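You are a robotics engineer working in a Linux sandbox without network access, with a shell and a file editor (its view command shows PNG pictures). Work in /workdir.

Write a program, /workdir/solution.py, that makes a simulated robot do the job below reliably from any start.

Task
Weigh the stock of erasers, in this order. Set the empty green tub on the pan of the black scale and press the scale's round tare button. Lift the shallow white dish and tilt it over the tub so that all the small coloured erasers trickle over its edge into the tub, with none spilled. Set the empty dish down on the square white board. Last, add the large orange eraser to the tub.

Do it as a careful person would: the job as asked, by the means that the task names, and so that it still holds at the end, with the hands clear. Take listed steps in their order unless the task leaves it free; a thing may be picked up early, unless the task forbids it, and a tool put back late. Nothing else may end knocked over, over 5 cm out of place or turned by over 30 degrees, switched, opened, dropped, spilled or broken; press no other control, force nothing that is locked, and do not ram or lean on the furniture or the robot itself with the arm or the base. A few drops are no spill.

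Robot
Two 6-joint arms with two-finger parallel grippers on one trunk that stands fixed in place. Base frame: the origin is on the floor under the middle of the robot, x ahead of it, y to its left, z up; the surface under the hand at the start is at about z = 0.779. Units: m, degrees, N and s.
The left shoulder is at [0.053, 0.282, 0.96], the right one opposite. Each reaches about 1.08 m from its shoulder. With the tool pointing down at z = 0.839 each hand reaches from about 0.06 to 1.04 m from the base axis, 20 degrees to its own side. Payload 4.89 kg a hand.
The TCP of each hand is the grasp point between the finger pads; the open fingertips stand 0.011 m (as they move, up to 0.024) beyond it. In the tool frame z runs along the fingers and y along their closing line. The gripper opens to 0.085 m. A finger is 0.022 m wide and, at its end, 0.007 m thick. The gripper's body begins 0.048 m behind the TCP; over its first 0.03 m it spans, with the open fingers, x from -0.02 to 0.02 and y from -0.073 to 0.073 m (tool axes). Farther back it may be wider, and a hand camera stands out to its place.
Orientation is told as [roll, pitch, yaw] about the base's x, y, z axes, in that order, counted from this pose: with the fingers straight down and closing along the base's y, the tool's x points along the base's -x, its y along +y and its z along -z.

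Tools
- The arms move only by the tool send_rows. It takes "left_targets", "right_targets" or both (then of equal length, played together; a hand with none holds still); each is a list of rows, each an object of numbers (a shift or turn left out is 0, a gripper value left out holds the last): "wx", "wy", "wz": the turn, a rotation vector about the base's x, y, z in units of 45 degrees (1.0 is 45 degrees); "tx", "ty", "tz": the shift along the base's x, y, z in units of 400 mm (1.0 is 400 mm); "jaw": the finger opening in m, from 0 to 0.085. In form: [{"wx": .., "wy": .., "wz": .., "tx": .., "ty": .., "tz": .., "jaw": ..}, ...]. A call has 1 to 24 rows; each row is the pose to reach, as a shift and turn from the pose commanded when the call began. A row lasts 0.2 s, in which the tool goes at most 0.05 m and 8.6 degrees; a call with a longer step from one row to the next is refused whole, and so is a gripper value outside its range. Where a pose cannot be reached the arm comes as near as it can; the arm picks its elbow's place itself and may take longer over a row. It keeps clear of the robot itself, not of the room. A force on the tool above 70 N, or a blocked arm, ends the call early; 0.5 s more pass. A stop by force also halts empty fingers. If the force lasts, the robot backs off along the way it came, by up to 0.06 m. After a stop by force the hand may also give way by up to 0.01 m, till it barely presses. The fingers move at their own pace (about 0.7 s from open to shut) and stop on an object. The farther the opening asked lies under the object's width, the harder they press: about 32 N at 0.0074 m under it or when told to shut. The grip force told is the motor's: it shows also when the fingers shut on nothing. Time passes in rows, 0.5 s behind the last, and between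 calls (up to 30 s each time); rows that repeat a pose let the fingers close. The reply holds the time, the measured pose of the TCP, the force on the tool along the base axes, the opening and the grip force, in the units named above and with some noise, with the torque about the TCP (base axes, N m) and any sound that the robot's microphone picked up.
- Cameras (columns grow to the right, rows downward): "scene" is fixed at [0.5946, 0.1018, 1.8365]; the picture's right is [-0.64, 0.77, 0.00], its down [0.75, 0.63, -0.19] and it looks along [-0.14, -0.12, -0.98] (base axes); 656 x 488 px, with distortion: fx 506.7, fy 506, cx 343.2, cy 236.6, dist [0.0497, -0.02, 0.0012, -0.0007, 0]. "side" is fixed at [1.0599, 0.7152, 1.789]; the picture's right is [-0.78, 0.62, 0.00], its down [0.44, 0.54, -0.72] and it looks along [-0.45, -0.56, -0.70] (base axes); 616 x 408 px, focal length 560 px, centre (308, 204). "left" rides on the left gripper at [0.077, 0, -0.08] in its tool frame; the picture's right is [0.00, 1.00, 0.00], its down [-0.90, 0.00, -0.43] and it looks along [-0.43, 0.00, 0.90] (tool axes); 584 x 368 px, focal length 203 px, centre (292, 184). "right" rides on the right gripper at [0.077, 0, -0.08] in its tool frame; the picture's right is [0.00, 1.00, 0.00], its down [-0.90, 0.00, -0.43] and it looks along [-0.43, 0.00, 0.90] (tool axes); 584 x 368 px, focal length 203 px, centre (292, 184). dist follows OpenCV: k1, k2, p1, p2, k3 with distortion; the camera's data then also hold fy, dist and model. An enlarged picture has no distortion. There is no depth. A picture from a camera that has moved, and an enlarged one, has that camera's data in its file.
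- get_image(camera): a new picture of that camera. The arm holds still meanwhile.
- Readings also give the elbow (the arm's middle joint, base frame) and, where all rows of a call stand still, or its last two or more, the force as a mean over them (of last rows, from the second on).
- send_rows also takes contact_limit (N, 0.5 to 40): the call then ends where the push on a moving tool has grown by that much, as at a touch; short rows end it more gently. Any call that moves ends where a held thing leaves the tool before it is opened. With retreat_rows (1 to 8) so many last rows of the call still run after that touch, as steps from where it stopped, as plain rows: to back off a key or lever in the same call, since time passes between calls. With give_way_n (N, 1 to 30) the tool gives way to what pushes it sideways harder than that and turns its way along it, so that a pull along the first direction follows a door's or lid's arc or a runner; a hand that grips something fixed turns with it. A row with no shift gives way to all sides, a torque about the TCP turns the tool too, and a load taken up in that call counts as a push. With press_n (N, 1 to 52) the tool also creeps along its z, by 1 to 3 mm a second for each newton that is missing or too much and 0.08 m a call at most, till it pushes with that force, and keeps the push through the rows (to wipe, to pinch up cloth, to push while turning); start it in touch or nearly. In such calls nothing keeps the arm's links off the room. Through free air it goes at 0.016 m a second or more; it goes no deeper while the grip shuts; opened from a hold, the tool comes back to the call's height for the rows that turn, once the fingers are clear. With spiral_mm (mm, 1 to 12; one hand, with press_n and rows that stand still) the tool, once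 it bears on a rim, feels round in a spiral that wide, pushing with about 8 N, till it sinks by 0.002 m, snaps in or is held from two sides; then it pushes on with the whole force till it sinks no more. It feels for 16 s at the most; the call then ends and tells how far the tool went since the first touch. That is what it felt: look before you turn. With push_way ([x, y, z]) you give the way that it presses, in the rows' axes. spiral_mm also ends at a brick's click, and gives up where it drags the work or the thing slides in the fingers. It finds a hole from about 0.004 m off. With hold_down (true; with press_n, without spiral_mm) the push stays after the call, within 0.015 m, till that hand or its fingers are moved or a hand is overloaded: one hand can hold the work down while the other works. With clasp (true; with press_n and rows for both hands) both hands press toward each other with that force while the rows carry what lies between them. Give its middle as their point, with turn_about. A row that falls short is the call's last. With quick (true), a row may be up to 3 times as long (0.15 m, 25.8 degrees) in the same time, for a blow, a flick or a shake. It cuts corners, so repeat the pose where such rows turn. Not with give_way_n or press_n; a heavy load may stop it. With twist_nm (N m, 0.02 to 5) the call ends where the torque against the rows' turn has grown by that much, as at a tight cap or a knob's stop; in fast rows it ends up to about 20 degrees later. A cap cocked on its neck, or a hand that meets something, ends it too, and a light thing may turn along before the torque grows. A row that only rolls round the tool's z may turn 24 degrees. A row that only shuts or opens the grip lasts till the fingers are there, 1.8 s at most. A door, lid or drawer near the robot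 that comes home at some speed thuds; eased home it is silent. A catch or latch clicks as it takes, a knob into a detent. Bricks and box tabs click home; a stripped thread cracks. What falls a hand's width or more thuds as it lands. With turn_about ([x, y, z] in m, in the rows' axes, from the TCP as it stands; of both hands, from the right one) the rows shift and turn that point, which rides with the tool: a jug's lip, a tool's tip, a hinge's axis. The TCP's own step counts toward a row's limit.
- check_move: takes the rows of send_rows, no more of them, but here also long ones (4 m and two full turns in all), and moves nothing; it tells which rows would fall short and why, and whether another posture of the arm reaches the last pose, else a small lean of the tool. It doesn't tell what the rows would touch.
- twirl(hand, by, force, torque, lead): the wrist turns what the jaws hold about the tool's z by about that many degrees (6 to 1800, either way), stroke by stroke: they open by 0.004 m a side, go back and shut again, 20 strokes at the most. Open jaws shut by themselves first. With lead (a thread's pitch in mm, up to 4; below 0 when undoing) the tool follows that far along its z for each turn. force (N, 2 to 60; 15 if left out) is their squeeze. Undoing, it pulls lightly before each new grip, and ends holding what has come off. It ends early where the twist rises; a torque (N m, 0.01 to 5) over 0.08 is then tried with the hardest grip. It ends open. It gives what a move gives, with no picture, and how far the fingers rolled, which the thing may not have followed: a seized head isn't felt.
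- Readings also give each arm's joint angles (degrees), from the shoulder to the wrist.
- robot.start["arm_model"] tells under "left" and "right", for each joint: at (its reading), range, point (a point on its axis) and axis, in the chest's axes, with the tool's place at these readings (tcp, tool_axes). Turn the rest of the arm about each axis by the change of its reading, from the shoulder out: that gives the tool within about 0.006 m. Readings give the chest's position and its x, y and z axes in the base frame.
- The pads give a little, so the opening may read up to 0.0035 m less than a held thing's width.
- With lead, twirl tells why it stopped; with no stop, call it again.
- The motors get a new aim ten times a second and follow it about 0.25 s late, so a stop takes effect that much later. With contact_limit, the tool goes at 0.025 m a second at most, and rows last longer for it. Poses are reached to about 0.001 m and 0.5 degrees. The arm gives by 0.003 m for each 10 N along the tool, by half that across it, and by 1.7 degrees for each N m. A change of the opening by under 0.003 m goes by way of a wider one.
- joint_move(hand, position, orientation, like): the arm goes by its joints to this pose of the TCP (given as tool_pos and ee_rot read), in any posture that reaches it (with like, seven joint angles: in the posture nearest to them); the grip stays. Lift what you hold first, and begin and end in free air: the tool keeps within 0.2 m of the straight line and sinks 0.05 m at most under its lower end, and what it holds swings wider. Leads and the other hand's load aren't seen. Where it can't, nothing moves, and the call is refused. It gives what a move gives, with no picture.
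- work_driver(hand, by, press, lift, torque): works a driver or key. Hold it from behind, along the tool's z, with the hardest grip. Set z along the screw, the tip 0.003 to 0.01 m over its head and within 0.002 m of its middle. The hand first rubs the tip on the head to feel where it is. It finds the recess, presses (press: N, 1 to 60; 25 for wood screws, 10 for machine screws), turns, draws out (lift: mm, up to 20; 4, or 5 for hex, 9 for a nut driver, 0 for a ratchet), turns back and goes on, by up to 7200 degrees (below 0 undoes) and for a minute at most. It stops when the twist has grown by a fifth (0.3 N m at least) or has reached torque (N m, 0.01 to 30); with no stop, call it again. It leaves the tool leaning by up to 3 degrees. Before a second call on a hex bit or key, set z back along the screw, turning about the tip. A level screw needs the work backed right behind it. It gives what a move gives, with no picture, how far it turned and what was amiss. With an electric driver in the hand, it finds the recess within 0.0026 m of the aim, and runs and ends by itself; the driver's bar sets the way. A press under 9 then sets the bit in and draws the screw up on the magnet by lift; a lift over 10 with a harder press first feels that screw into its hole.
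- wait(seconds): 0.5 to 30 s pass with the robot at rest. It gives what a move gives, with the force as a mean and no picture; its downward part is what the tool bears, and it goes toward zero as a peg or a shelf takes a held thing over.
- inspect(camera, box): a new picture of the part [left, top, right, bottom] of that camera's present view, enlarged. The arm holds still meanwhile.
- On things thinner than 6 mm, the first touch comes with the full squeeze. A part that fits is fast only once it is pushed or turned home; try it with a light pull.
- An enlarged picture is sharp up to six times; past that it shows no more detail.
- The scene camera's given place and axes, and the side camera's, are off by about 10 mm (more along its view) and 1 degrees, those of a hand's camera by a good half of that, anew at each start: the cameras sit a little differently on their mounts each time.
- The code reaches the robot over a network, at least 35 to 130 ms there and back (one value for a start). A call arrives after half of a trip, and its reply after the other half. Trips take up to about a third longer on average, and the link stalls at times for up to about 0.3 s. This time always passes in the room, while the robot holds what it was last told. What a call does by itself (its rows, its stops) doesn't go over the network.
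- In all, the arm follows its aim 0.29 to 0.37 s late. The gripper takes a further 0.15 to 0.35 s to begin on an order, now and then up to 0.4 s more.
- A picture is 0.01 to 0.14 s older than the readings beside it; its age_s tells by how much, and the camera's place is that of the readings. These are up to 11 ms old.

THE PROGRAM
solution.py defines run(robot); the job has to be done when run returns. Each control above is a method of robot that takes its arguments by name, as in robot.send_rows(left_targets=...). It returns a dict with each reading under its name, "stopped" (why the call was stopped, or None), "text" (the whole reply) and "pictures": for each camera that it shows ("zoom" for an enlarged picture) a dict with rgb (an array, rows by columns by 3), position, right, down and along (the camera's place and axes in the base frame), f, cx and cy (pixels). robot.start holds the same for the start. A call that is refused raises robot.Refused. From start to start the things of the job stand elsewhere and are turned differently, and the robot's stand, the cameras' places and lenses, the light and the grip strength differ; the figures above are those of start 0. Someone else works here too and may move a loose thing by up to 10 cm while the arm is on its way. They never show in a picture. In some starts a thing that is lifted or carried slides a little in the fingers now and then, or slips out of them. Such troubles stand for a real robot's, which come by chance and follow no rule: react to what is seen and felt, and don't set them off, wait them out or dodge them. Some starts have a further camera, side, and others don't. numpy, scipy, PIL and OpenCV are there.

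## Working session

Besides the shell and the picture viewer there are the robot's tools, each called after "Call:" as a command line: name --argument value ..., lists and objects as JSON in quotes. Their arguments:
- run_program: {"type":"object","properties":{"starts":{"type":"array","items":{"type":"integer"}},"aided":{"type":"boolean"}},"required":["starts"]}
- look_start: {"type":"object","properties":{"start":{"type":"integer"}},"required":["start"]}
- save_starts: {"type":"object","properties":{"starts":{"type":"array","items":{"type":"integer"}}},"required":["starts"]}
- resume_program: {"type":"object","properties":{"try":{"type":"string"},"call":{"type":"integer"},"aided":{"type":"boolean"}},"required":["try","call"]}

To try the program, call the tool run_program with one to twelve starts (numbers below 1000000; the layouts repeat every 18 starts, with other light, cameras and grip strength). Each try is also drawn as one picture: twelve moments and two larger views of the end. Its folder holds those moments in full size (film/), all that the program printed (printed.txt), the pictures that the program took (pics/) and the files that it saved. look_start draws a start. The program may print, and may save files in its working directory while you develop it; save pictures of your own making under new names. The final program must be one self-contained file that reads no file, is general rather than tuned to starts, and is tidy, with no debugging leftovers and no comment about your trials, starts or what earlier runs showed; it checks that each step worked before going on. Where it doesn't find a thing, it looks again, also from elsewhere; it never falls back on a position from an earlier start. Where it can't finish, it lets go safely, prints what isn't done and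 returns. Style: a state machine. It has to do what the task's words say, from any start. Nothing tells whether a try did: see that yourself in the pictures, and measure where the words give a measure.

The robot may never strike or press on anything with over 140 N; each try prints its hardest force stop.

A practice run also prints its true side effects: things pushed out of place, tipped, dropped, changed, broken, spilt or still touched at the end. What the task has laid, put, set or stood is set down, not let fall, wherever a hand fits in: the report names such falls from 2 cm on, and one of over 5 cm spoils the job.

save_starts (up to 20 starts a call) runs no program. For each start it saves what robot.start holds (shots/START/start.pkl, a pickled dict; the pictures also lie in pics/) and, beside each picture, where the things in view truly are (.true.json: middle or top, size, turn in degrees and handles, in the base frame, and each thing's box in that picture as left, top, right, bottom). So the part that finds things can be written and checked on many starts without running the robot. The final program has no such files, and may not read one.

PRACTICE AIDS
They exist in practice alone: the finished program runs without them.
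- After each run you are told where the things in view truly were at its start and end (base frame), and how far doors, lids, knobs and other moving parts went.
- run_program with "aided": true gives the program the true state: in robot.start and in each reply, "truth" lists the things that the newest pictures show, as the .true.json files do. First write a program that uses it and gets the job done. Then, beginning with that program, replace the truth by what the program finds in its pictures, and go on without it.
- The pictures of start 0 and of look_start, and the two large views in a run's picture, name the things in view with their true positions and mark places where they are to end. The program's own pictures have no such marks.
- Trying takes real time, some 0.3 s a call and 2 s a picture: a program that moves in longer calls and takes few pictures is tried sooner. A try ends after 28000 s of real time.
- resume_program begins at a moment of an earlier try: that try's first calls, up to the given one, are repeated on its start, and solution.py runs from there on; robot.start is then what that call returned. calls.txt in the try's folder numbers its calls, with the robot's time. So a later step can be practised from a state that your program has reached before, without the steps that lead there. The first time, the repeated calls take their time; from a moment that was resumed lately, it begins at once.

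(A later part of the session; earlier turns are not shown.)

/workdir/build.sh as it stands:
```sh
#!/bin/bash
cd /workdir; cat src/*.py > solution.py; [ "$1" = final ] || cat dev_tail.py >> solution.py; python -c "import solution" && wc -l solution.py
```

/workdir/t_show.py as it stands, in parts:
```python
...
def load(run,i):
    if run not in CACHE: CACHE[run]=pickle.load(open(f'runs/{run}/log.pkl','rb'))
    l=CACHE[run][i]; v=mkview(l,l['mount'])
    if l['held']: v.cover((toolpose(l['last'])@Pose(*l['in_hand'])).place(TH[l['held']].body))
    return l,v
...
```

```bash
cd /workdir && cp -r src src_v4 && ./build.sh && cat lg.sh er.sh && cat dev_eraser.py && ls runs
```

```text
1467 solution.py
#!/bin/bash
# compact log: lg.sh RUN [from] [to]
sed -n "${2:-1},${3:-9999}p" runs/$1/log.txt | sed -e 's/stopped in row \([0-9]*\) (left hand): the force on the tool changed by as muc/touch/' -e "s/['(),]//g" -e 's/ts tub/T/; s/r dish/D/; s/ eraser \[/ E [/' -e 's/  */ /g' | cut -c1-170
#!/bin/bash
grep -E "##|choose_grip \('large|stop|Traceback|Error" runs/$1/log.txt | sed -n '/##/,$p' | grep -v "stop.*\], \[0.[0-9]*, 0.1[3-9][0-9]*, 0.7[78]" | sed -e "s/['(),]//g" -e 's/stopped in row [0-9]* left hand: the force on the tool changed by as much*/touch/' -e 's/choose_grip large eraser 36/grip/' -e 's/  */ /g' -e 's/ 0.766\]/]/; s/ 0.802\] -[0-9.]*/]/' | cut -c1-110

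# shove the eraser toward the tray and fetch it again (development only)
def _truth(name):
    return next(((t["centre"], t.get("yaw")) for l in reversed(_LOG) for t in l["truth"] if t["name"] == name), None)
def _fetch(self):
    for attempt in range(3):
        try:
            self.search(THE_ERASER); _say("## lies", _truth("eraser"), "tray", _truth("pencil tray"))
            self.take(THE_ERASER, ERASER_GRIPS); _say("## got", attempt, _truth("eraser"), "tray", _truth("pencil tray")); return True
        except Setback as s:
            _say("## fail", s, _truth("eraser")); self.free_hand(s)
def _scenarios(self):
    self.tag = "add_eraser"; self.tub_is_empty = False
    rng = np.random.default_rng(int(abs(self.mount[0]) * 1e7)); out = self.tray.axes[:, 0]
    for k in range(_COUNT):
        if not _fetch(self): break
        obstacles = self.clutter.around(THE_ERASER, self.held_pose, [])
        self.carry(self.held_pose + UP * 0.09)
        for _ in range(200):
            goal = Pose.level(self.tray.place([TRAY_SIZE[0] / 2 + rng.uniform(0.05, 0.09), rng.uniform(-0.07, 0.05), 0]), rng.uniform(-180, 180)).at_height(self.desk + 0.012)
            hand = self.hand_for(goal)
            if abs(tilt_and_yaw(hand.axes)[2] + 20) < 110 and crowding(obstacles, hand, self.grip.opening) < 0.2 and self.arm.reaches([hand + UP * 0.1, hand]): break
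        else: break
        self.set_down(goal)
        extent = (goal.place(ERASER_BODY) - goal.at) @ out
        tip = Pose.tool(goal.at + out * (extent.max() + 0.03), wrap(self.tray.yaw + 180), -20).at_height(self.desk + 0.029)
        end = tip + out * (TRAY_SIZE[0] / 2 + 0.02 + rng.uniform(0.008, 0.026) - self.tray.inverse().place(tip.at)[0])
        if self.arm.reaches(self.way_to(tip + UP * 0.07) + [tip, end]):
            self.travel(tip + UP * 0.07, 0.0); self.arm.move(tip, step=0.015); self.arm.move(end, step=0.006); self.arm.move(end + out * 0.02, end + out * 0.02 + UP * 0.08)
    else:
        _fetch(self)
    return State.DONE
Job.tare = _scenarios
_COUNT = 7
002_start3
003_start3
004_start0
004_start1
004_start10
004_start14
004_start15
004_start5
006_start0
006_start14
007_start14
008_start14
008_start15
008_start16
008_start3
008_start4
008_start5
009_start16
009_start19
009_start20
009_start24
009_start25
009_start26
009_start27
009_start28
013_start19
013_start222
013_start232
013_start24
013_start240
013_start25
014_start202
014_start204
014_start234
014_start245
014_start306
014_start307
014_start315
014_start316
014_start317
014_start318
014_start319
014_start323
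015_start330
015_start331
015_start332
015_start333
016_start202
016_start234
016_start317
016_start323
017_start202
018_start234
019_start402
019_start403
019_start404
019_start405
019_start406
019_start407
019_start408
019_start409
019_start410
021_start234
021_start402
```

Call:
run_program --starts '[402,410,408,500,506,608,612,616]' --aided true

```text
start 402: the program ran to its end; ended at 208 s after 120 calls; force stops 0; side effects: none; picture: runs/022_start402/film.png
truly, at the start (base frame, m): small parts tub middle [0.722, -0.171, 0.812], turned -10.0 degrees; kitchen scale pan top [0.708, 0.18, 0.778], turned -90.0 degrees; kitchen scale tare button middle [0.604, 0.125, 0.779], slid to -0.0 (shut 0.0, open 0.002); eraser dish middle [0.47, 0.18, 0.77], turned -90.0 degrees; small block eraser middle [0.458, 0.2, 0.768], turned -90.0 degrees; small block eraser middle [0.458, 0.16, 0.768], turned -90.0 degrees; small block eraser middle [0.484, 0.2, 0.768], turned -90.0 degrees; small block eraser middle [0.484, 0.16, 0.768], turned -90.0 degrees; square work board middle [0.662, -0.101, 0.782], turned -89.0 degrees; eraser middle [0.898, 0.275, 0.766], turned -97.0 degrees; shavings bin middle [0.46, 0.403, 0.859], turned -96.0 degrees; electric pencil sharpener middle [0.473, 0.391, 0.84], turned -96.0 degrees; sticky note middle [0.65, -0.102, 0.785], turned -84.0 degrees; sharpened pencil middle [0.609, -0.055, 0.789], turned -174.0 degrees; steel ruler middle [0.453, -0.071, 0.78], turned -90.0 degrees; sharpened pencil middle [0.606, -0.034, 0.789], turned -176.0 degrees
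truly, at the end (base frame, m): small parts tub middle [0.706, 0.177, 0.805], turned 76.0 degrees; kitchen scale pan top [0.708, 0.18, 0.778], turned -90.0 degrees; kitchen scale tare button middle [0.604, 0.125, 0.779], slid to -0.0 (shut 0.0, open 0.002); eraser dish middle [0.67, -0.113, 0.795], turned -176.0 degrees; small block eraser middle [0.69, 0.169, 0.786], turned -104.0 degrees; small block eraser middle [0.7, 0.205, 0.786], turned 75.0 degrees; small block eraser middle [0.717, 0.166, 0.786], turned -103.0 degrees; small block eraser middle [0.727, 0.203, 0.786], turned 67.0 degrees; square work board middle [0.661, -0.101, 0.782], turned -89.0 degrees; eraser middle [0.699, 0.178, 0.797], turned -103.0 degrees; sticky note middle [0.65, -0.102, 0.785], turned -84.0 degrees; sharpened pencil middle [0.609, -0.055, 0.789], turned -174.0 degrees; sharpened pencil middle [0.606, -0.034, 0.789], turned -176.0 degrees; unsharpened pencil middle [0.624, -0.014, 0.789], turned -177.0 degrees; unsharpened pencil middle [0.624, -0.005, 0.789], turned -177.0 degrees; unsharpened pencil middle [0.625, 0.003, 0.789], turned -177.0 degrees
truly, parts that move: kitchen scale tare button slides from 0 (shut) to 2 (open) mm: -0 at the start, -0 to 1.4 on the way, -0 at the end; clamp lever turns from -3 (shut) to 75 (open) degrees: -0.5 at the start, -0.5 to -0.5 on the way, -0.5 at the end
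Done.

start 410: the program ran to its end; ended at 262 s after 155 calls; force stops 0; side effects: tray pencil was pushed out of place; tray pencil was pushed out of place; picture: runs/022_start410/film.png
truly, at the start (base frame, m): small parts tub middle [0.653, -0.155, 0.812], turned -33.0 degrees; kitchen scale pan top [0.758, 0.23, 0.778], turned -90.0 degrees; kitchen scale tare button middle [0.654, 0.175, 0.779], slid to -0.0 (shut 0.0, open 0.002); eraser dish middle [0.52, 0.23, 0.77], turned -90.0 degrees; small block eraser middle [0.508, 0.25, 0.768], turned -90.0 degrees; small block eraser middle [0.508, 0.21, 0.768], turned -90.0 degrees; small block eraser middle [0.534, 0.25, 0.768], turned -90.0 degrees; small block eraser middle [0.534, 0.21, 0.768], turned -90.0 degrees; square work board middle [0.711, -0.051, 0.782], turned -89.0 degrees; eraser middle [0.933, 0.166, 0.766], turned 170.0 degrees; electric pencil sharpener middle [0.523, 0.441, 0.84], turned -96.0 degrees; shavings bin middle [0.51, 0.453, 0.859], turned -96.0 degrees; kitchen scale middle [0.74, 0.23, 0.769], turned -90.0 degrees; small barrel plug middle [0.514, 0.387, 0.781], turned -6.0 degrees; unsharpened pencil middle [0.669, 0.082, 0.789], turned -176.0 degrees; unsharpened pencil middle [0.671, 0.062, 0.789], turned -177.0 degrees
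truly, at the end (base frame, m): small parts tub middle [0.759, 0.232, 0.805], turned -97.0 degrees; kitchen scale pan top [0.758, 0.23, 0.778], turned -90.0 degrees; kitchen scale tare button middle [0.654, 0.175, 0.779], slid to -0.0 (shut 0.0, open 0.002); eraser dish middle [0.739, -0.124, 0.795], turned -154.0 degrees; small block eraser middle [0.75, 0.224, 0.786], turned -105.0 degrees; small block eraser middle [0.752, 0.256, 0.786], turned 80.0 degrees; small block eraser middle [0.775, 0.22, 0.786], turned -96.0 degrees; small block eraser middle [0.776, 0.255, 0.786], turned 87.0 degrees; square work board middle [0.711, -0.051, 0.782], turned -89.0 degrees; eraser middle [0.767, 0.23, 0.802], turned -97.0 degrees; sticky note middle [0.7, -0.052, 0.785], turned -84.0 degrees; sharpened pencil middle [0.659, -0.005, 0.789], turned -174.0 degrees; sharpened pencil middle [0.656, 0.016, 0.789], turned -176.0 degrees; unsharpened pencil middle [0.674, 0.036, 0.789], turned -177.0 degrees; unsharpened pencil middle [0.674, 0.044, 0.789], turned -177.0 degrees; unsharpened pencil middle [0.675, 0.053, 0.789], turned -177.0 degrees
truly, parts that move: kitchen scale tare button slides from 0 (shut) to 2 (open) mm: -0 at the start, -0 to 1.5 on the way, -0 at the end
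ADD_ERASER: it slipped out of the fingers
Done.

start 408: the program ran to its end; ended at 198 s after 116 calls; force stops 0; side effects: none; picture: runs/022_start408/film.png
truly, at the start (base frame, m): small parts tub middle [0.654, -0.146, 0.812], turned -67.0 degrees; kitchen scale pan top [0.758, 0.23, 0.778], turned -90.0 degrees; kitchen scale tare button middle [0.654, 0.175, 0.779], slid to -0.0 (shut 0.0, open 0.002); eraser dish middle [0.52, 0.23, 0.77], turned -90.0 degrees; small block eraser middle [0.508, 0.25, 0.768], turned -90.0 degrees; small block eraser middle [0.508, 0.21, 0.768], turned -90.0 degrees; small block eraser middle [0.534, 0.25, 0.768], turned -90.0 degrees; small block eraser middle [0.534, 0.21, 0.768], turned -90.0 degrees; square work board middle [0.711, -0.051, 0.782], turned -89.0 degrees; eraser middle [0.905, 0.223, 0.766], turned -102.0 degrees; shavings bin middle [0.51, 0.453, 0.859], turned -96.0 degrees; electric pencil sharpener middle [0.523, 0.441, 0.84], turned -96.0 degrees; small barrel plug middle [0.514, 0.387, 0.781], turned -6.0 degrees; sticky note middle [0.7, -0.052, 0.785], turned -84.0 degrees; thick cable connector middle [0.684, -0.424, 0.788], turned 27.0 degrees; steel ruler middle [0.503, -0.021, 0.78], turned -90.0 degrees
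truly, at the end (base frame, m): small parts tub middle [0.76, 0.23, 0.805], turned -97.0 degrees; kitchen scale pan top [0.758, 0.23, 0.778], turned -90.0 degrees; kitchen scale tare button middle [0.654, 0.175, 0.779], slid to -0.0 (shut 0.0, open 0.002); eraser dish middle [0.739, -0.124, 0.795], turned -153.0 degrees; small block eraser middle [0.746, 0.223, 0.791], turned -96.0 degrees; small block eraser middle [0.75, 0.253, 0.786], turned 84.0 degrees; small block eraser middle [0.772, 0.223, 0.786], turned -98.0 degrees; small block eraser middle [0.777, 0.253, 0.786], turned 82.0 degrees; square work board middle [0.711, -0.051, 0.782], turned -89.0 degrees; eraser middle [0.759, 0.228, 0.803], turned 173.0 degrees; sticky note middle [0.7, -0.052, 0.785], turned -84.0 degrees; sharpened pencil middle [0.659, -0.005, 0.789], turned -174.0 degrees; sharpened pencil middle [0.656, 0.016, 0.789], turned -176.0 degrees; unsharpened pencil middle [0.674, 0.036, 0.789], turned -177.0 degrees; unsharpened pencil middle [0.674, 0.044, 0.789], turned -177.0 degrees; unsharpened pencil middle [0.675, 0.053, 0.789], turned -177.0 degrees
truly, parts that move: kitchen scale tare button slides from 0 (shut) to 2 (open) mm: -0 at the start, -0 to 1.5 on the way, -0 at the end; clamp lever turns from -3 (shut) to 75 (open) degrees: -0.5 at the start, -0.5 to -0.5 on the way, -0.5 at the end
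Done.

start 500: the program ran to its end; ended at 260 s after 162 calls; force stops 0; side effects: tray pencil was pushed out of place; tray pencil was pushed out of place; tray pencil was pushed out of place; tray pencil was pushed out of place; picture: runs/022_start500/film.png
truly, at the start (base frame, m): small parts tub middle [0.653, -0.155, 0.812], turned -33.0 degrees; kitchen scale pan top [0.758, 0.23, 0.778], turned -90.0 degrees; kitchen scale tare button middle [0.654, 0.175, 0.779], slid to -0.0 (shut 0.0, open 0.002); eraser dish middle [0.52, 0.23, 0.77], turned -90.0 degrees; small block eraser middle [0.508, 0.25, 0.768], turned -90.0 degrees; small block eraser middle [0.508, 0.21, 0.768], turned -90.0 degrees; small block eraser middle [0.534, 0.25, 0.768], turned -90.0 degrees; small block eraser middle [0.534, 0.21, 0.768], turned -90.0 degrees; square work board middle [0.711, -0.051, 0.782], turned -89.0 degrees; eraser middle [0.933, 0.166, 0.766], turned 170.0 degrees; shavings bin middle [0.51, 0.453, 0.859], turned -96.0 degrees; electric pencil sharpener middle [0.523, 0.441, 0.84], turned -96.0 degrees; small barrel plug middle [0.514, 0.387, 0.781], turned -6.0 degrees
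truly, at the end (base frame, m): small parts tub middle [0.758, 0.23, 0.805], turned -100.0 degrees; kitchen scale pan top [0.758, 0.23, 0.778], turned -90.0 degrees; kitchen scale tare button middle [0.654, 0.175, 0.779], slid to -0.0 (shut 0.0, open 0.002); eraser dish middle [0.74, -0.124, 0.795], turned -153.0 degrees; small block eraser middle [0.744, 0.221, 0.786], turned -100.0 degrees; small block eraser middle [0.751, 0.255, 0.786], turned 80.0 degrees; small block eraser middle [0.77, 0.219, 0.786], turned -100.0 degrees; small block eraser middle [0.776, 0.251, 0.786], turned 79.0 degrees; square work board middle [0.711, -0.051, 0.782], turned -89.0 degrees; eraser middle [0.757, 0.228, 0.797], turned 173.0 degrees; sticky note middle [0.7, -0.052, 0.785], turned -84.0 degrees; sharpened pencil middle [0.659, -0.005, 0.789], turned -174.0 degrees; sharpened pencil middle [0.656, 0.016, 0.789], turned -176.0 degrees; unsharpened pencil middle [0.674, 0.036, 0.789], turned -177.0 degrees; unsharpened pencil middle [0.674, 0.044, 0.789], turned -177.0 degrees; unsharpened pencil middle [0.675, 0.053, 0.789], turned -177.0 degrees
truly, parts that move: kitchen scale tare button slides from 0 (shut) to 2 (open) mm: -0 at the start, -0 to 1.4 on the way, -0 at the end
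TAKE_DISH: the fingers are 0.0603 apart, so the dish is not held right
Done.

start 506: the program ran to its end; ended at 258 s after 154 calls; force stops 0; side effects: none; picture: runs/022_start506/film.png
truly, at the start (base frame, m): small parts tub middle [0.619, -0.197, 0.812], turned -23.0 degrees; kitchen scale pan top [0.708, 0.18, 0.778], turned -90.0 degrees; kitchen scale tare button middle [0.604, 0.125, 0.779], slid to -0.0 (shut 0.0, open 0.002); eraser dish middle [0.47, 0.18, 0.77], turned -90.0 degrees; small block eraser middle [0.458, 0.2, 0.768], turned -90.0 degrees; small block eraser middle [0.458, 0.16, 0.768], turned -90.0 degrees; small block eraser middle [0.484, 0.2, 0.768], turned -90.0 degrees; small block eraser middle [0.484, 0.16, 0.768], turned -90.0 degrees; square work board middle [0.661, -0.101, 0.782], turned -89.0 degrees; eraser middle [0.893, 0.226, 0.766], turned -86.0 degrees; steel ruler middle [0.453, -0.071, 0.78], turned -90.0 degrees; sticky note middle [0.65, -0.102, 0.785], turned -84.0 degrees; shavings bin middle [0.46, 0.403, 0.859], turned -96.0 degrees; sharpened pencil middle [0.609, -0.055, 0.789], turned -174.0 degrees; electric pencil sharpener middle [0.473, 0.391, 0.84], turned -96.0 degrees
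truly, at the end (base frame, m): small parts tub middle [0.711, 0.179, 0.805], turned -104.0 degrees; kitchen scale pan top [0.708, 0.18, 0.778], turned -90.0 degrees; kitchen scale tare button middle [0.604, 0.125, 0.779], slid to -0.0 (shut 0.0, open 0.002); eraser dish middle [0.688, -0.173, 0.795], turned -158.0 degrees; small block eraser middle [0.695, 0.172, 0.786], turned -104.0 degrees; small block eraser middle [0.705, 0.201, 0.786], turned 76.0 degrees; small block eraser middle [0.721, 0.165, 0.786], turned -103.0 degrees; small block eraser middle [0.726, 0.197, 0.786], turned 80.0 degrees; square work board middle [0.661, -0.101, 0.782], turned -89.0 degrees; eraser middle [0.709, 0.177, 0.797], turned -14.0 degrees; sticky note middle [0.65, -0.102, 0.785], turned -84.0 degrees; sharpened pencil middle [0.609, -0.055, 0.789], turned -174.0 degrees; sharpened pencil middle [0.606, -0.034, 0.789], turned -176.0 degrees; unsharpened pencil middle [0.624, -0.014, 0.789], turned -177.0 degrees; unsharpened pencil middle [0.624, -0.006, 0.789], turned -177.0 degrees; unsharpened pencil middle [0.625, 0.003, 0.789], turned -177.0 degrees
truly, parts that move: kitchen scale tare button slides from 0 (shut) to 2 (open) mm: -0 at the start, -0 to 1.4 on the way, -0 at the end; clamp lever turns from -3 (shut) to 75 (open) degrees: -0.5 at the start, -0.5 to -0.5 on the way, -0.5 at the end
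POUR: it slipped out of the fingers
Done.

start 608: the program ran to its end; ended at 220 s after 130 calls; force stops 0; side effects: none; picture: runs/022_start608/film.png
truly, at the start (base frame, m): small parts tub middle [0.653, -0.155, 0.812], turned -33.0 degrees; kitchen scale pan top [0.758, 0.23, 0.778], turned -90.0 degrees; kitchen scale tare button middle [0.654, 0.175, 0.779], slid to -0.0 (shut 0.0, open 0.002); eraser dish middle [0.52, 0.23, 0.77], turned -90.0 degrees; small block eraser middle [0.508, 0.25, 0.768], turned -90.0 degrees; small block eraser middle [0.508, 0.21, 0.768], turned -90.0 degrees; small block eraser middle [0.534, 0.25, 0.768], turned -90.0 degrees; small block eraser middle [0.534, 0.21, 0.768], turned -90.0 degrees; square work board middle [0.711, -0.051, 0.782], turned -89.0 degrees; eraser middle [0.933, 0.166, 0.766], turned 170.0 degrees; steel ruler middle [0.503, -0.021, 0.78], turned -90.0 degrees; electric pencil sharpener middle [0.523, 0.441, 0.84], turned -96.0 degrees; shavings bin middle [0.51, 0.453, 0.859], turned -96.0 degrees; sharpened pencil middle [0.659, -0.005, 0.789], turned -174.0 degrees; sticky note middle [0.7, -0.052, 0.785], turned -84.0 degrees; sharpened pencil middle [0.656, 0.016, 0.789], turned -176.0 degrees
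truly, at the end (base frame, m): small parts tub middle [0.759, 0.231, 0.805], turned -97.0 degrees; kitchen scale pan top [0.758, 0.23, 0.778], turned -90.0 degrees; kitchen scale tare button middle [0.654, 0.175, 0.779], slid to -0.0 (shut 0.0, open 0.002); eraser dish middle [0.739, -0.123, 0.795], turned -153.0 degrees; small block eraser middle [0.744, 0.223, 0.791], turned -96.0 degrees; small block eraser middle [0.748, 0.25, 0.786], turned 82.0 degrees; small block eraser middle [0.769, 0.216, 0.786], turned -96.0 degrees; small block eraser middle [0.773, 0.236, 0.797], turned -109.0 degrees; square work board middle [0.711, -0.051, 0.782], turned -89.0 degrees; eraser middle [0.756, 0.21, 0.799], turned 171.0 degrees; sticky note middle [0.7, -0.052, 0.785], turned -84.0 degrees; sharpened pencil middle [0.659, -0.005, 0.789], turned -174.0 degrees; sharpened pencil middle [0.656, 0.016, 0.789], turned -176.0 degrees; unsharpened pencil middle [0.674, 0.036, 0.789], turned -177.0 degrees; unsharpened pencil middle [0.674, 0.044, 0.789], turned -177.0 degrees; unsharpened pencil middle [0.675, 0.053, 0.789], turned -177.0 degrees
truly, parts that move: kitchen scale tare button slides from 0 (shut) to 2 (open) mm: -0 at the start, -0 to 1.3 on the way, -0 at the end
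Done.

start 612: the program ran to its end; ended at 201 s after 116 calls; force stops 0; side effects: none; picture: runs/022_start612/film.png
truly, at the start (base frame, m): small parts tub middle [0.512, -0.168, 0.812], turned 53.0 degrees; kitchen scale pan top [0.658, 0.18, 0.778], turned -90.0 degrees; kitchen scale tare button middle [0.554, 0.125, 0.779], slid to -0.0 (shut 0.0, open 0.002); eraser dish middle [0.42, 0.18, 0.77], turned -90.0 degrees; small block eraser middle [0.408, 0.2, 0.768], turned -90.0 degrees; small block eraser middle [0.408, 0.16, 0.768], turned -90.0 degrees; small block eraser middle [0.434, 0.2, 0.768], turned -90.0 degrees; small block eraser middle [0.434, 0.16, 0.768], turned -90.0 degrees; square work board middle [0.611, -0.101, 0.782], turned -89.0 degrees; eraser middle [0.797, 0.152, 0.766], turned -51.0 degrees; sticky note middle [0.6, -0.102, 0.785], turned -84.0 degrees; sharpened pencil middle [0.559, -0.055, 0.789], turned -174.0 degrees; shavings bin middle [0.41, 0.403, 0.859], turned -96.0 degrees; sharpened pencil middle [0.556, -0.034, 0.789], turned -176.0 degrees; electric pencil sharpener middle [0.423, 0.391, 0.84], turned -96.0 degrees; unsharpened pencil middle [0.574, -0.014, 0.789], turned -177.0 degrees
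truly, at the end (base frame, m): small parts tub middle [0.655, 0.181, 0.805], turned 74.0 degrees; kitchen scale pan top [0.658, 0.18, 0.778], turned -90.0 degrees; kitchen scale tare button middle [0.554, 0.125, 0.779], slid to -0.0 (shut 0.0, open 0.002); eraser dish middle [0.64, -0.173, 0.795], turned -161.0 degrees; small block eraser middle [0.639, 0.175, 0.786], turned -106.0 degrees; small block eraser middle [0.648, 0.208, 0.786], turned 74.0 degrees; small block eraser middle [0.664, 0.168, 0.786], turned -106.0 degrees; small block eraser middle [0.673, 0.205, 0.786], turned 76.0 degrees; square work board middle [0.611, -0.101, 0.782], turned -89.0 degrees; eraser middle [0.655, 0.181, 0.797], turned -16.0 degrees; sticky note middle [0.6, -0.102, 0.785], turned -84.0 degrees; sharpened pencil middle [0.559, -0.055, 0.789], turned -174.0 degrees; sharpened pencil middle [0.556, -0.034, 0.789], turned -176.0 degrees; unsharpened pencil middle [0.574, -0.014, 0.789], turned -177.0 degrees; unsharpened pencil middle [0.574, -0.006, 0.789], turned -177.0 degrees; unsharpened pencil middle [0.575, 0.003, 0.789], turned -177.0 degrees
truly, parts that move: kitchen scale tare button slides from 0 (shut) to 2 (open) mm: -0 at the start, -0 to 1.4 on the way, -0 at the end; clamp lever turns from -3 (shut) to 75 (open) degrees: -0.5 at the start, -0.5 to -0.5 on the way, -0.5 at the end
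Done.

start 616: the program ran to its end; ended at 204 s after 116 calls; force stops 0; side effects: none; picture: runs/022_start616/film.png
truly, at the start (base frame, m): small parts tub middle [0.71, -0.183, 0.812], turned 6.0 degrees; kitchen scale pan top [0.708, 0.18, 0.778], turned -90.0 degrees; kitchen scale tare button middle [0.604, 0.125, 0.779], slid to -0.0 (shut 0.0, open 0.002); eraser dish middle [0.47, 0.18, 0.77], turned -90.0 degrees; small block eraser middle [0.458, 0.2, 0.768], turned -90.0 degrees; small block eraser middle [0.458, 0.16, 0.768], turned -90.0 degrees; small block eraser middle [0.484, 0.2, 0.768], turned -90.0 degrees; small block eraser middle [0.484, 0.16, 0.768], turned -90.0 degrees; square work board middle [0.662, -0.101, 0.782], turned -89.0 degrees; eraser middle [0.86, 0.128, 0.766], turned 6.0 degrees; electric pencil sharpener middle [0.473, 0.391, 0.84], turned -96.0 degrees; shavings bin middle [0.46, 0.403, 0.859], turned -96.0 degrees; unsharpened pencil middle [0.619, 0.032, 0.789], turned -176.0 degrees; small barrel plug middle [0.464, 0.337, 0.781], turned -6.0 degrees; unsharpened pencil middle [0.621, 0.012, 0.789], turned -177.0 degrees; kitchen scale middle [0.69, 0.18, 0.769], turned -90.0 degrees
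truly, at the end (base frame, m): small parts tub middle [0.706, 0.181, 0.805], turned 77.0 degrees; kitchen scale pan top [0.708, 0.18, 0.778], turned -90.0 degrees; kitchen scale tare button middle [0.604, 0.125, 0.779], slid to -0.0 (shut 0.0, open 0.002); eraser dish middle [0.688, -0.176, 0.795], turned -158.0 degrees; small block eraser middle [0.687, 0.172, 0.786], turned -103.0 degrees; small block eraser middle [0.695, 0.208, 0.786], turned 77.0 degrees; small block eraser middle [0.713, 0.167, 0.786], turned -103.0 degrees; small block eraser middle [0.721, 0.199, 0.786], turned 77.0 degrees; square work board middle [0.661, -0.101, 0.782], turned -89.0 degrees; eraser middle [0.696, 0.181, 0.797], turned 77.0 degrees; sticky note middle [0.65, -0.102, 0.785], turned -84.0 degrees; sharpened pencil middle [0.609, -0.055, 0.789], turned -174.0 degrees; sharpened pencil middle [0.606, -0.034, 0.789], turned -176.0 degrees; unsharpened pencil middle [0.624, -0.014, 0.789], turned -177.0 degrees; unsharpened pencil middle [0.624, -0.005, 0.789], turned -177.0 degrees; unsharpened pencil middle [0.625, 0.003, 0.789], turned -177.0 degrees
truly, parts that move: kitchen scale tare button slides from 0 (shut) to 2 (open) mm: -0 at the start, -0 to 1.4 on the way, -0 at the end
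Done.
```

```bash
cd /workdir && for r in 022_start410 022_start500; do echo "#### $r"; n=$(grep -n "== add_eraser" runs/$r/log.txt | head -1 | cut -d: -f1); ./lg.sh $r $n | sed 's/T \[[^;]*;//; s/D \[[^;]*;//'; python - <<E
import pickle
L=pickle.load(open('runs/$r/log.pkl','rb'))
last=None
for i,l in enumerate(L):
    t=[(x['centre'],x.get('yaw')) for x in l['truth'] if x['name']=='pencil tray']
    if t and t!=last: print(i,l['tag'],t); last=t
E
done
```

```text
#### 022_start410
 160.4 == add_eraser
 163.0 pic 28   E [0.933 0.166 0.766] y170.0 t0;
 163.0 spot large E [0.932 0.1661 0.7723] y170 t0
 163.0 check left hand would fall short: row 3 row 3: joint 3 at its end 1 is at the shoulder; short by 0.006 m and 11.0 degrees; another posture of the arm reaches the l
 163.0 check left hand would fall short: row 3 row 3: joint 3 at its end 1 is at the shoulder; short by 0.006 m and 11.0 degrees; another posture of the arm reaches the l
 163.0 check left hand would fall short: row 3 row 3: joint 3 at its end 1 is at the shoulder; short by 0.004 m and 11.0 degrees; another posture of the arm reaches the l
 163.0 check left hand would fall short: row 3 row 3: joint 3 at its end 1 is at the shoulder; short by 0.005 m and 11.0 degrees; another posture of the arm reaches the l
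 163.0 check left hand would fall short: row 3 row 3: joint 3 at its end 1 is at the shoulder; short by 0.002 m and 5.0 degrees; another posture of the arm reaches the la
 163.0 check left hand would fall short: row 3 row 3: joint 3 at its end 1 is at the shoulder; short by 0.002 m and 5.0 degrees; another posture of the arm reaches the la
 163.0 check left hand would fall short: row 3 4 row 3: joint 3 at its end 1 is at the shoulder; short by 0.005 m and 13.0 degrees; another posture of the arm reaches th
 163.0 choose_grip large eraser 36 19 [-13.0 -18.0 -8.0]
 167.2 pic 29   E [0.933 0.166 0.766] y170.0 t0;
 167.2 spot large E [0.9317 0.1664 0.7723] y170 t0
 178.1 pic 30   E [0.933 0.165 0.787] y170.0 t0;
 178.1 gauge [0.9294 0.1671 0.7941] y170 t0 slide [0.0 0.0 0.0] [0.0 0.0 0.0] 0.0221
 180.8 stop stopped in row 8 left hand: the held thing left the tool; the comman [heard: thud] [0.8226 0.2104 0.8885] [1.1 0.7 -1.0]
 187.0 free_hand "Droppedit slipped out of the fingers"
 187.0 == check_tub
 189.2 pic 31   E [0.897 0.137 0.771] y177.0 t90;
 189.2 spot tub [0.7578 0.2324 0.8333] y83 t0
 189.2 area 2 480
 189.2 area 33 539
 189.2 area 110 545
 189.2 area 205 481
 189.2 area 28 539
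 192.6 pic 32   E [0.897 0.137 0.771] y177.0 t90;
 192.6 area 2 471
 192.6 area 33 533
 192.6 area 110 635
 192.6 area 205 514
 192.6 area 28 533
 197.3 pic 33   E [0.897 0.137 0.771] y177.0 t90;
 197.3 area 2 490
 197.3 area 33 546
 197.3 area 110 1077
 197.3 area 205 503
 197.3 area 28 550
 197.3 == add_eraser
 200.7 pic 34   E [0.897 0.137 0.771] y177.0 t90;
 200.7 spot large E [0.8985 0.1324 0.7723] y173 t0
 200.7 choose_grip large eraser 36 10 [-20.0 2.0 -97.0]
 208.1 pic 35   E [0.897 0.137 0.771] y177.0 t90;
 208.1 spot large eraser None
 216.2 pic 36   E [0.897 0.137 0.771] y177.0 t90;
 216.2 spot large E [0.9004 0.1316 0.7723] y176 t0
 234.3 pic 37   E [0.9 0.166 0.793] y176.0 t90;
 234.3 gauge [0.901 0.1776 0.8049] y175 t9 slide [13.0 0.0 -13.0] [0.0 -9.0 0.0] 0.0616
 240.3 pic 38   E [0.768 0.23 0.856] y-97.0 t82;
 240.3 gauge [0.7576 0.2326 0.8696] y-97 t2 slide [14.0 1.0 -11.0] [0.0 -7.0 0.0] 0.0616
 240.3 follow_tub True [0.7578 0.2324 0.8333] y83 t0
 241.7 stop touch [] [0.7624 0.2306 0.8198] [-0.6 0.6 0.5]
 249.6 == check_tub
 253.3 pic 39   E [0.767 0.23 0.802] y-97.0 t90;
 253.3 spot tub [0.7579 0.2319 0.8333] y83 t0
 253.3 area 2 524
 253.3 area 33 625
 253.3 area 110 504
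 253.3 area 205 42
 253.3 area 28 790
 256.6 pic 40   E [0.767 0.23 0.802] y-97.0 t90;
 256.6 area 2 521
 256.6 area 33 756
 256.6 area 110 557
 256.6 area 205 146
 256.6 area 28 854
 256.6 == check_dish
 260.0 pic 41   E [0.767 0.23 0.802] y-97.0 t90;
 260.0 spot dish [0.7378 -0.1231 0.8051] y26 t0
 262.4 free_hand None
 262.4 scale [0.7399 0.23 0.7783] y-0 t0 board [0.7106 -0.0505 0.7851] y1 t0 visits {POUR: 2 CHECK_TUB: 3 ADD_ERASER: 2}
28 add_eraser [([0.939, -0.004, 0.802], -89.0)]
30 add_eraser [([0.94, -0.006, 0.802], -89.0)]
37 add_eraser [([0.94, -0.01, 0.802], -89.0)]
#### 022_start500
 217.4 == add_eraser
 219.8 pic 38   E [0.933 0.166 0.766] y170.0 t0;
 219.8 spot large E [0.9333 0.1657 0.7723] y170 t0
 219.8 check left hand would fall short: row 3 row 3: joint 3 at its end 1 is at the shoulder; short by 0.007 m and 14.0 degrees; another posture of the arm reaches the l
 219.8 check left hand would fall short: row 3 4 row 3: joint 3 at its end 1 is at the shoulder; short by 0.004 m and 13.0 degrees; another posture of the arm reaches th
 219.8 check left hand would fall short: row 3 4 row 3: joint 3 at its end 1 is at the shoulder; short by 0.005 m and 14.0 degrees; another posture of the arm reaches th
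 219.8 check left hand would fall short: row 3 4 row 3: joint 3 at its end 1 is at the shoulder; short by 0.006 m and 16.0 degrees; another posture of the arm reaches th
 219.8 check left hand would fall short: row 3 row 3: joint 3 at its end 1 is at the shoulder; short by 0.003 m and 6.0 degrees; another posture of the arm reaches the la
 219.8 check left hand would fall short: row 3 row 3: joint 3 at its end 1 is at the shoulder; short by 0.003 m and 6.0 degrees; another posture of the arm reaches the la
 219.8 check left hand would fall short: row 3 row 3: joint 3 at its end 1 is at the shoulder; short by 0.008 m and 14.0 degrees; another posture of the arm reaches the l
 219.8 choose_grip large eraser 36 19 [-13.0 -18.0 -8.0]
 224.1 pic 39   E [0.933 0.166 0.766] y170.0 t0;
 224.1 spot large E [0.9332 0.1657 0.7723] y169 t0
 234.9 pic 40   E [0.933 0.164 0.786] y172.0 t1;
 234.9 gauge [0.9335 0.165 0.7928] y169 t0 slide [0.0 0.0 0.0] [0.0 0.0 0.0] 0.0227
 240.4 pic 41   E [0.758 0.229 0.865] y172.0 t1;
 240.4 gauge [0.7584 0.2302 0.871] y170 t0 slide [0.0 0.0 0.0] [0.0 0.0 0.0] 0.0227
 240.4 follow_tub True [0.7573 0.2292 0.8333] y80 t0
 251.0 == check_tub
 254.7 pic 42   E [0.757 0.228 0.797] y173.0 t0;
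 254.7 spot tub [0.7573 0.2293 0.8333] y80 t0
 254.7 area 2 150
 254.7 area 33 975
 254.7 area 110 686
 254.7 area 205 443
 254.7 area 28 1126
 254.7 == check_dish
 258.3 pic 43   E [0.757 0.228 0.797] y173.0 t0;
 258.3 spot dish [0.7409 -0.1228 0.8053] y27 t0
 260.4 free_hand None
 260.4 scale [0.7414 0.2301 0.7783] y-0 t0 board [0.7123 -0.0512 0.7853] y1 t0 visits {PLACE_TUB: 2 TARE: 2 TAKE_DISH: 2 POUR: 2 CHECK_TUB: 3}
38 add_eraser [([0.939, -0.004, 0.802], -89.0)]
40 add_eraser [([0.94, -0.007, 0.802], -90.0)]
```

```bash
cd /workdir && n=$(grep -n "== take_dish" runs/022_start500/log.txt | head -1 | cut -d: -f1); m=$(grep -n "== pour" runs/022_start500/log.txt | head -1 | cut -d: -f1); ./lg.sh 022_start500 $n $m | sed 's/E \[[^;]*;//'; echo; n=$(grep -n "== pour" runs/022_start506/log.txt | head -1 | cut -d: -f1); m=$(grep -n "== put_dish" runs/022_start506/log.txt | head -1 | cut -d: -f1); ./lg.sh 022_start506 $n $m | sed 's/E \[[^;]*;//; s/T \[[^;]*;//' | head -30; grep -E "check|choose_grip \('large" runs/022_start608/log.txt | grep -v == | cut -c1-130
```

```text
 88.9 == take_dish
 92.3 pic 14 T [0.761 0.232 0.805] y-96.0 t0; D [0.52 0.23 0.77] y-90.0 t0; 
 92.3 choose_grip dish 2 0 [55.0 0.0 -90.0]
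 97.2 pic 15 T [0.761 0.232 0.805] y-96.0 t0; D [0.52 0.23 0.77] y-90.0 t0; 
 97.2 spot dish [0.5208 0.2298 0.7803] y90 t0
 106.3 pic 16 T [0.761 0.232 0.805] y-96.0 t0; D [0.521 0.226 0.77] y-91.0 t0; 
 110.2 free_hand "Droppedthe fingers are 0.0603 apart so the dish is not held right"
 110.2 == return_dish
 116.2 pic 17 T [0.761 0.232 0.805] y-96.0 t0; D [0.521 0.226 0.77] y-91.0 t0; 
 116.2 spot dish [0.5218 0.2265 0.7803] y90 t0
 120.1 pic 18 T [0.761 0.232 0.805] y-96.0 t0; D [0.521 0.226 0.77] y-91.0 t0; 
 120.1 spot tub [0.7605 0.2318 0.8333] y-96 t0
 120.1 == tare
 123.2 pic 19 T [0.761 0.232 0.805] y-96.0 t0; D [0.521 0.226 0.77] y-91.0 t0; 
 123.2 follow_tub True [0.7605 0.2318 0.8333] y-96 t0
 123.2 display True
 123.2 == take_dish
 123.2 choose_grip dish 2 0 [55.0 -0.0 -90.0]
 130.5 pic 20 T [0.761 0.232 0.805] y-96.0 t0; D [0.521 0.226 0.77] y-91.0 t0; 
 130.5 spot dish [0.5219 0.2263 0.7803] y89 t0
 139.8 pic 21 T [0.761 0.232 0.805] y-96.0 t0; D [0.523 0.227 0.791] y-91.0 t0; 
 139.8 gauge [0.5232 0.2272 0.7998] y89 t1 slide [-1.0 0.0 2.0] [-0.0 1.0 0.0] 0.075
 139.8 == pour

 103.5 == pour
 103.5 pic 17  D [0.471 0.181 0.79] y-90.0 t0; 
 103.5 gauge [0.4712 0.1796 0.7993] y90 t1 slide [0.0 -0.0 -0.0] [0.0 1.0 -0.0] 0.0753
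 103.5 erasers_in_dish [blue green orange pink]
 103.5 stop stopped in row 8 left hand: the held thing left the tool; the comman [] [0.4712 0.1548 0.8661] [-0.4 -1.0 0.0]
 109.9 free_hand "Droppedit slipped out of the fingers"
 109.9 == return_dish
 115.6 pic 18  D [0.473 0.155 0.77] y-92.0 t0; 
 115.6 spot dish [0.4724 0.1551 0.7803] y88 t0
 115.6 choose_grip dish 8 0 [0.0 0.0 -2.0]
 119.5 pic 19  D [0.473 0.155 0.77] y-92.0 t0; 
 119.5 spot dish [0.4726 0.1549 0.7803] y89 t0
 122.0 stop touch [] [0.4738 0.2039 0.7971] [0.2 -0.4 0.1]
 130.1 pic 20  D [0.473 0.156 0.791] y-92.0 t0; 
 130.1 gauge [0.4729 0.155 0.8009] y88 t1 slide [-1.0 0.0 3.0] [-0.0 -1.0 0.0] 0.0026
 132.0 pic 21  D [0.469 0.18 0.792] y-90.0 t1; 
 132.0 gauge [0.4686 0.1794 0.803] y90 t1 slide [-0.0 -0.0 1.0] [-0.0 0.0 -0.0] 0.0026
 133.5 stop touchh [] [0.4701 0.2288 0.7971] [-0.1 -0.4 0.9]
 139.3 pic 22  D [0.471 0.18 0.77] y-90.0 t0; 
 139.3 spot dish [0.4701 0.1798 0.7803] y90 t0
 145.4 pic 23  D [0.471 0.18 0.77] y-90.0 t0; 
 145.4 spot tub [0.7099 0.1772 0.8333] y76 t0
 145.4 == tare
 148.3 pic 24  D [0.471 0.18 0.77] y-90.0 t0; 
 148.3 follow_tub True [0.7099 0.1772 0.8333] y76 t0
 148.3 display True
 148.3 == take_dish
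 148.3 choose_grip dish 2 0 [55.0 0.0 -90.0]
 155.5 pic 25  D [0.471 0.18 0.77] y-90.0 t0; 
 155.5 spot dish [0.4706 0.1795 0.7803] y90 t0
 164.4    check left hand would fall short: row 3 (row 3: joint 3 at its end (1 is at the shoulder); short by 0.006 m and 11.0 deg
 164.4    check left hand would fall short: row 3 (row 3: joint 3 at its end (1 is at the shoulder); short by 0.006 m and 11.0 deg
 164.4    check left hand would fall short: row 3, 4 (row 3: joint 3 at its end (1 is at the shoulder); short by 0.005 m and 11.0 
 164.4    check left hand would fall short: row 3, 4 (row 3: joint 3 at its end (1 is at the shoulder); short by 0.005 m and 13.0 
 164.4    check left hand would fall short: row 3 (row 3: joint 3 at its end (1 is at the shoulder); short by 0.003 m and 6.0 degr
 164.4    check left hand would fall short: row 3 (row 3: joint 3 at its end (1 is at the shoulder); short by 0.003 m and 6.0 degr
 164.4    check left hand would fall short: row 3, 4 (row 3: joint 3 at its end (1 is at the shoulder); short by 0.005 m and 13.0 
 164.4    check left hand would fall short: row 3 (row 3: joint 3 at its end (1 is at the shoulder); short by 0.004 m and 6.0 degr
 164.4    choose_grip ('large eraser', 36, 19, [-13.0, -18.0, -8.0])
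```

```bash
cd /workdir && cat t_mc.py kin.py; cat t_moves.py | head -30
```

```text
import sys,pickle,numpy as np,kin
from solution import *
from multiprocessing import Pool
K=kin.Arm(pickle.load(open('shots/0/start.pkl','rb')),'left')
LAY=[[0.795,0.23,88,.1,0],[0.797,0.152,-51,0,0],[0.805,0.173,-102,.1,.05],[0.808,0.222,-13,0,0],[0.81,0.128,6,.05,0],[0.832,0.23,-100,.05,0],[0.833,0.116,170,.1,.05],[0.84,0.272,-43,.1,0],[0.843,0.226,-86,.05,0],[0.844,0.14,2,.1,0],[0.846,0.174,30,0,-.05],[0.848,0.275,-97,.05,0],[0.852,0.221,-77,0,0],[0.857,0.207,-97,.1,-.05],[0.859,0.15,33,0,0],[0.862,0.203,24,0,-.05],[0.865,0.218,-62,.05,-.05],[0.878,0.182,69,0,-.05]]
BOX={'tray':([0.764,-0.19,0.785],[0.914,0.0865,0.82]),'pencil':([0.745,0.05,0.816],[0.935,0.06,0.824]),'scale':([0.53,0.096,0.76],[0.75,0.264,0.778]),'tub':([0.607,0.118,0.778],[0.709,0.242,0.833]),
 'board':([0.459,-0.25,0.76],[0.764,0.052,0.785]),'plate':([0.76,-0.27,0.76],[0.93,0.04,0.785]),'block':([0.89,0.27,0.76],[0.94,0.39,0.776]),'clamp':([0.905,0.32,0.76],[1.0,0.355,0.83]),'socket':([0.81,0.43,0.76],[0.91,0.7,0.83]),'cable':([0.5,0.325,0.76],[0.87,0.335,0.768])}
def gap(P,names=BOX):
    best=(9,None)
    for n in names:
        lo,hi=BOX[n]; d=np.maximum(lo-P,P-hi); s=(np.linalg.norm(np.maximum(d,0),axis=1)+np.minimum(d.max(1),0)).min()
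        if s<best[0]: best=(s,n)
    return best
def family():
    for q,lean,roll,shift,slack in product(range(4),(-35,-20,-5,10,25,40),(0,-10,10),(0,-0.009,0.009,-0.02,0.02),(0.018,0.01)):
        along=q%2
        if along and (roll or abs(shift)>0.01) or not along and abs(shift)==0.009: continue
        w=ERASER_SIZE[1-along]; op=w+slack
        h=Pose.tool([0,0,0],90*q,lean); h=Pose(h.at,turn(heading(90*q)*roll)@h.axes)
        pads=h.place(np.r_[gripper_parts(w)[0],gripper_parts(w)[3]]); low=min(pads[:,2].min(),h.place(np.r_[gripper_parts(op)[0],gripper_parts(op)[3]])[:,2].min())
        tip=h.place([0,0,fingertip(w)-0.004]); side=heading(90*q+90)
        h=h+(heading(90*q)*(0.012*np.sin(np.radians(lean))+shift)-side*(tip@side)+UP*(0.0025-ERASER_SIZE[2]-low))
        yield dict(q=q,lean=lean,roll=roll,shift=shift,slack=slack,hand=h,op=op)
F=list(family()); HP={g['op']:hand_points(g['op']) for g in F}
from functools import lru_cache
def reach(h):
    y=tilt_and_yaw(h.axes)[2]
    q=K.ik(h.at,h.axes,[K.q0[0]+10,55,60,115,90,K.q0[5]+10+y]); return q is not None and abs(q[2])>8
def sample(i):
    rng=np.random.default_rng(i); x,y,yaw,ox,oy=LAY[i%18]
    while True:
        p=Pose.level(np.array([x,y,0.772])+(i>=18)*heading(rng.uniform(0,360))*rng.uniform(0.05,0.1),yaw+rng.uniform(-7,7)*(i>=18))
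        body=p.place(np.concatenate([outline(0.062,0.022,0.001)[0]-UP*z for z in (0,0.011)]))
        if gap(body)[0]>0.002 and p.at[0]<0.93: break
    res=[]
    for g in F:
        h=p@g['hand']; c=gap(h.place(HP[g['op']]))[0]
        yw=tilt_and_yaw(h.axes)[2]
        res.append((c,yw,c>-0.009 and reach(h+[ox,oy,0])))
    return p.at[:2],p.yaw,(ox,oy),np.array(res)
if __name__=='__main__':
    R=Pool(2).map(sample,range(18*13)); pickle.dump((R,[{k:v for k,v in g.items() if k!='hand'} for g in F]),open('v/mc.pkl','wb'))
import numpy as np
from scipy.spatial.transform import Rotation as Rot
R0=np.diag([-1.,1,-1])
def axrot(axis,deg):
    a=np.asarray(axis,float); a=a/np.linalg.norm(a); t=np.radians(deg)
    K=np.array([[0,-a[2],a[1]],[a[2],0,-a[0]],[-a[1],a[0],0]])
    return np.eye(3)+np.sin(t)*K+(1-np.cos(t))*K@K
class Arm:
    def __init__(s,start,hand):
        m=start['arm_model'][hand]; J=[0,1,3,4,5,6]; c=np.array(start['chest position'])
        s.q0=np.array(m['at'])[J]; s.range=np.array(m['range'])[J]
        s.pt=np.array(m['point'])[J]+c; s.ax=np.array(m['axis'])[J]
        s.tcp=np.array(m['tcp'])+c; s.R=np.array(m['tool_axes']).T
    def fk(s,q):
        R=np.eye(3); t=np.zeros(3); pts=[];axs=[]
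        for p,a,d in zip(s.pt,s.ax,q-s.q0):
            pts.append(R@p+t); axs.append(R@a)
            Q=axrot(a,d); t=t+R@(p-Q@p); R=R@Q
        return R@s.tcp+t,R@s.R,np.array(pts),np.array(axs)
    def ik(s,p,R,q):
        q=np.array(q,float)
        for i in range(60):
            p1,R1,pts,axs=s.fk(q)
            e=np.r_[p-p1,0.3*Rot.from_matrix(R@R1.T).as_rotvec()]
            if np.linalg.norm(e)<2e-4: return q
            Jm=np.r_[np.cross(axs,p1-pts).T,0.3*axs.T]
            dq=np.degrees(Jm.T@np.linalg.solve(Jm@Jm.T+1e-5*np.eye(6),e))
            q+=dq*min(1,15/np.abs(dq).max())
        return None
import pickle,numpy as np,glob
geo={}; n=0
for r in sorted(glob.glob('runs/*/log.pkl')):
    try: L=pickle.load(open(r,'rb'))
    except Exception: continue
    if not L or not isinstance(L[0],dict) or 'tag' not in L[0]: continue
    n+=1
    sc=next((t['centre'] for l in L for t in l['truth'] if t['name']=='kitchen scale'),None)
    if sc is None: continue
    off=np.array(sc)-[0.64,0.18,0.769]
    for l in L:
        for t in l['truth']:
            if t['name'] in('pencil tray','wooden stop block','clamp lever','square work board') or 'pencil' not in t['name'] and t.get('centre',[0])[0]-off[0]>0.74 and 'eraser' not in t['name']: geo.setdefault(t['name'],(np.round(t['centre']-off,3).tolist(),t.get('size'),t.get('yaw')))
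    for name in ('eraser','small parts tub','eraser dish'):
        prev=None
        for l in L:
            if l.get('held'): prev=None; continue
            t=next((t for t in l['truth'] if t['name']==name),None)
            if t is None: continue
            if prev is not None and np.linalg.norm(np.subtract(t['centre'],prev['centre']))>0.02 and abs(t['centre'][2]-prev['centre'][2])<0.003:
                print(r[5:-8],name,np.round(prev['centre']-off,3)[:2],prev['yaw'],'->',np.round(t['centre']-off,3)[:2],t['yaw'],'d %.3f'%np.linalg.norm(np.subtract(t['centre'],prev['centre'])),'off',np.round(off[:2],2))
            prev=t
print(n,'runs')
for k,v in geo.items(): print(k,v)
S=[]
for f in glob.glob('shots/*/pics/*scene.true.json'):
    import json; T=json.load(open(f)); T=T if isinstance(T,list) else T.get('things',T)
    d={t['name']:t for t in T}
    if 'eraser' in d and 'kitchen scale pan' in d:
        p=d['kitchen scale pan']; off=np.array(p.get('top') or p.get('centre'))-[0.658,0.18,0.778]; S.append((*np.round(d['eraser']['centre']-off,3)[:2],d['eraser']['yaw'],*np.round(off[:2],2)))
```

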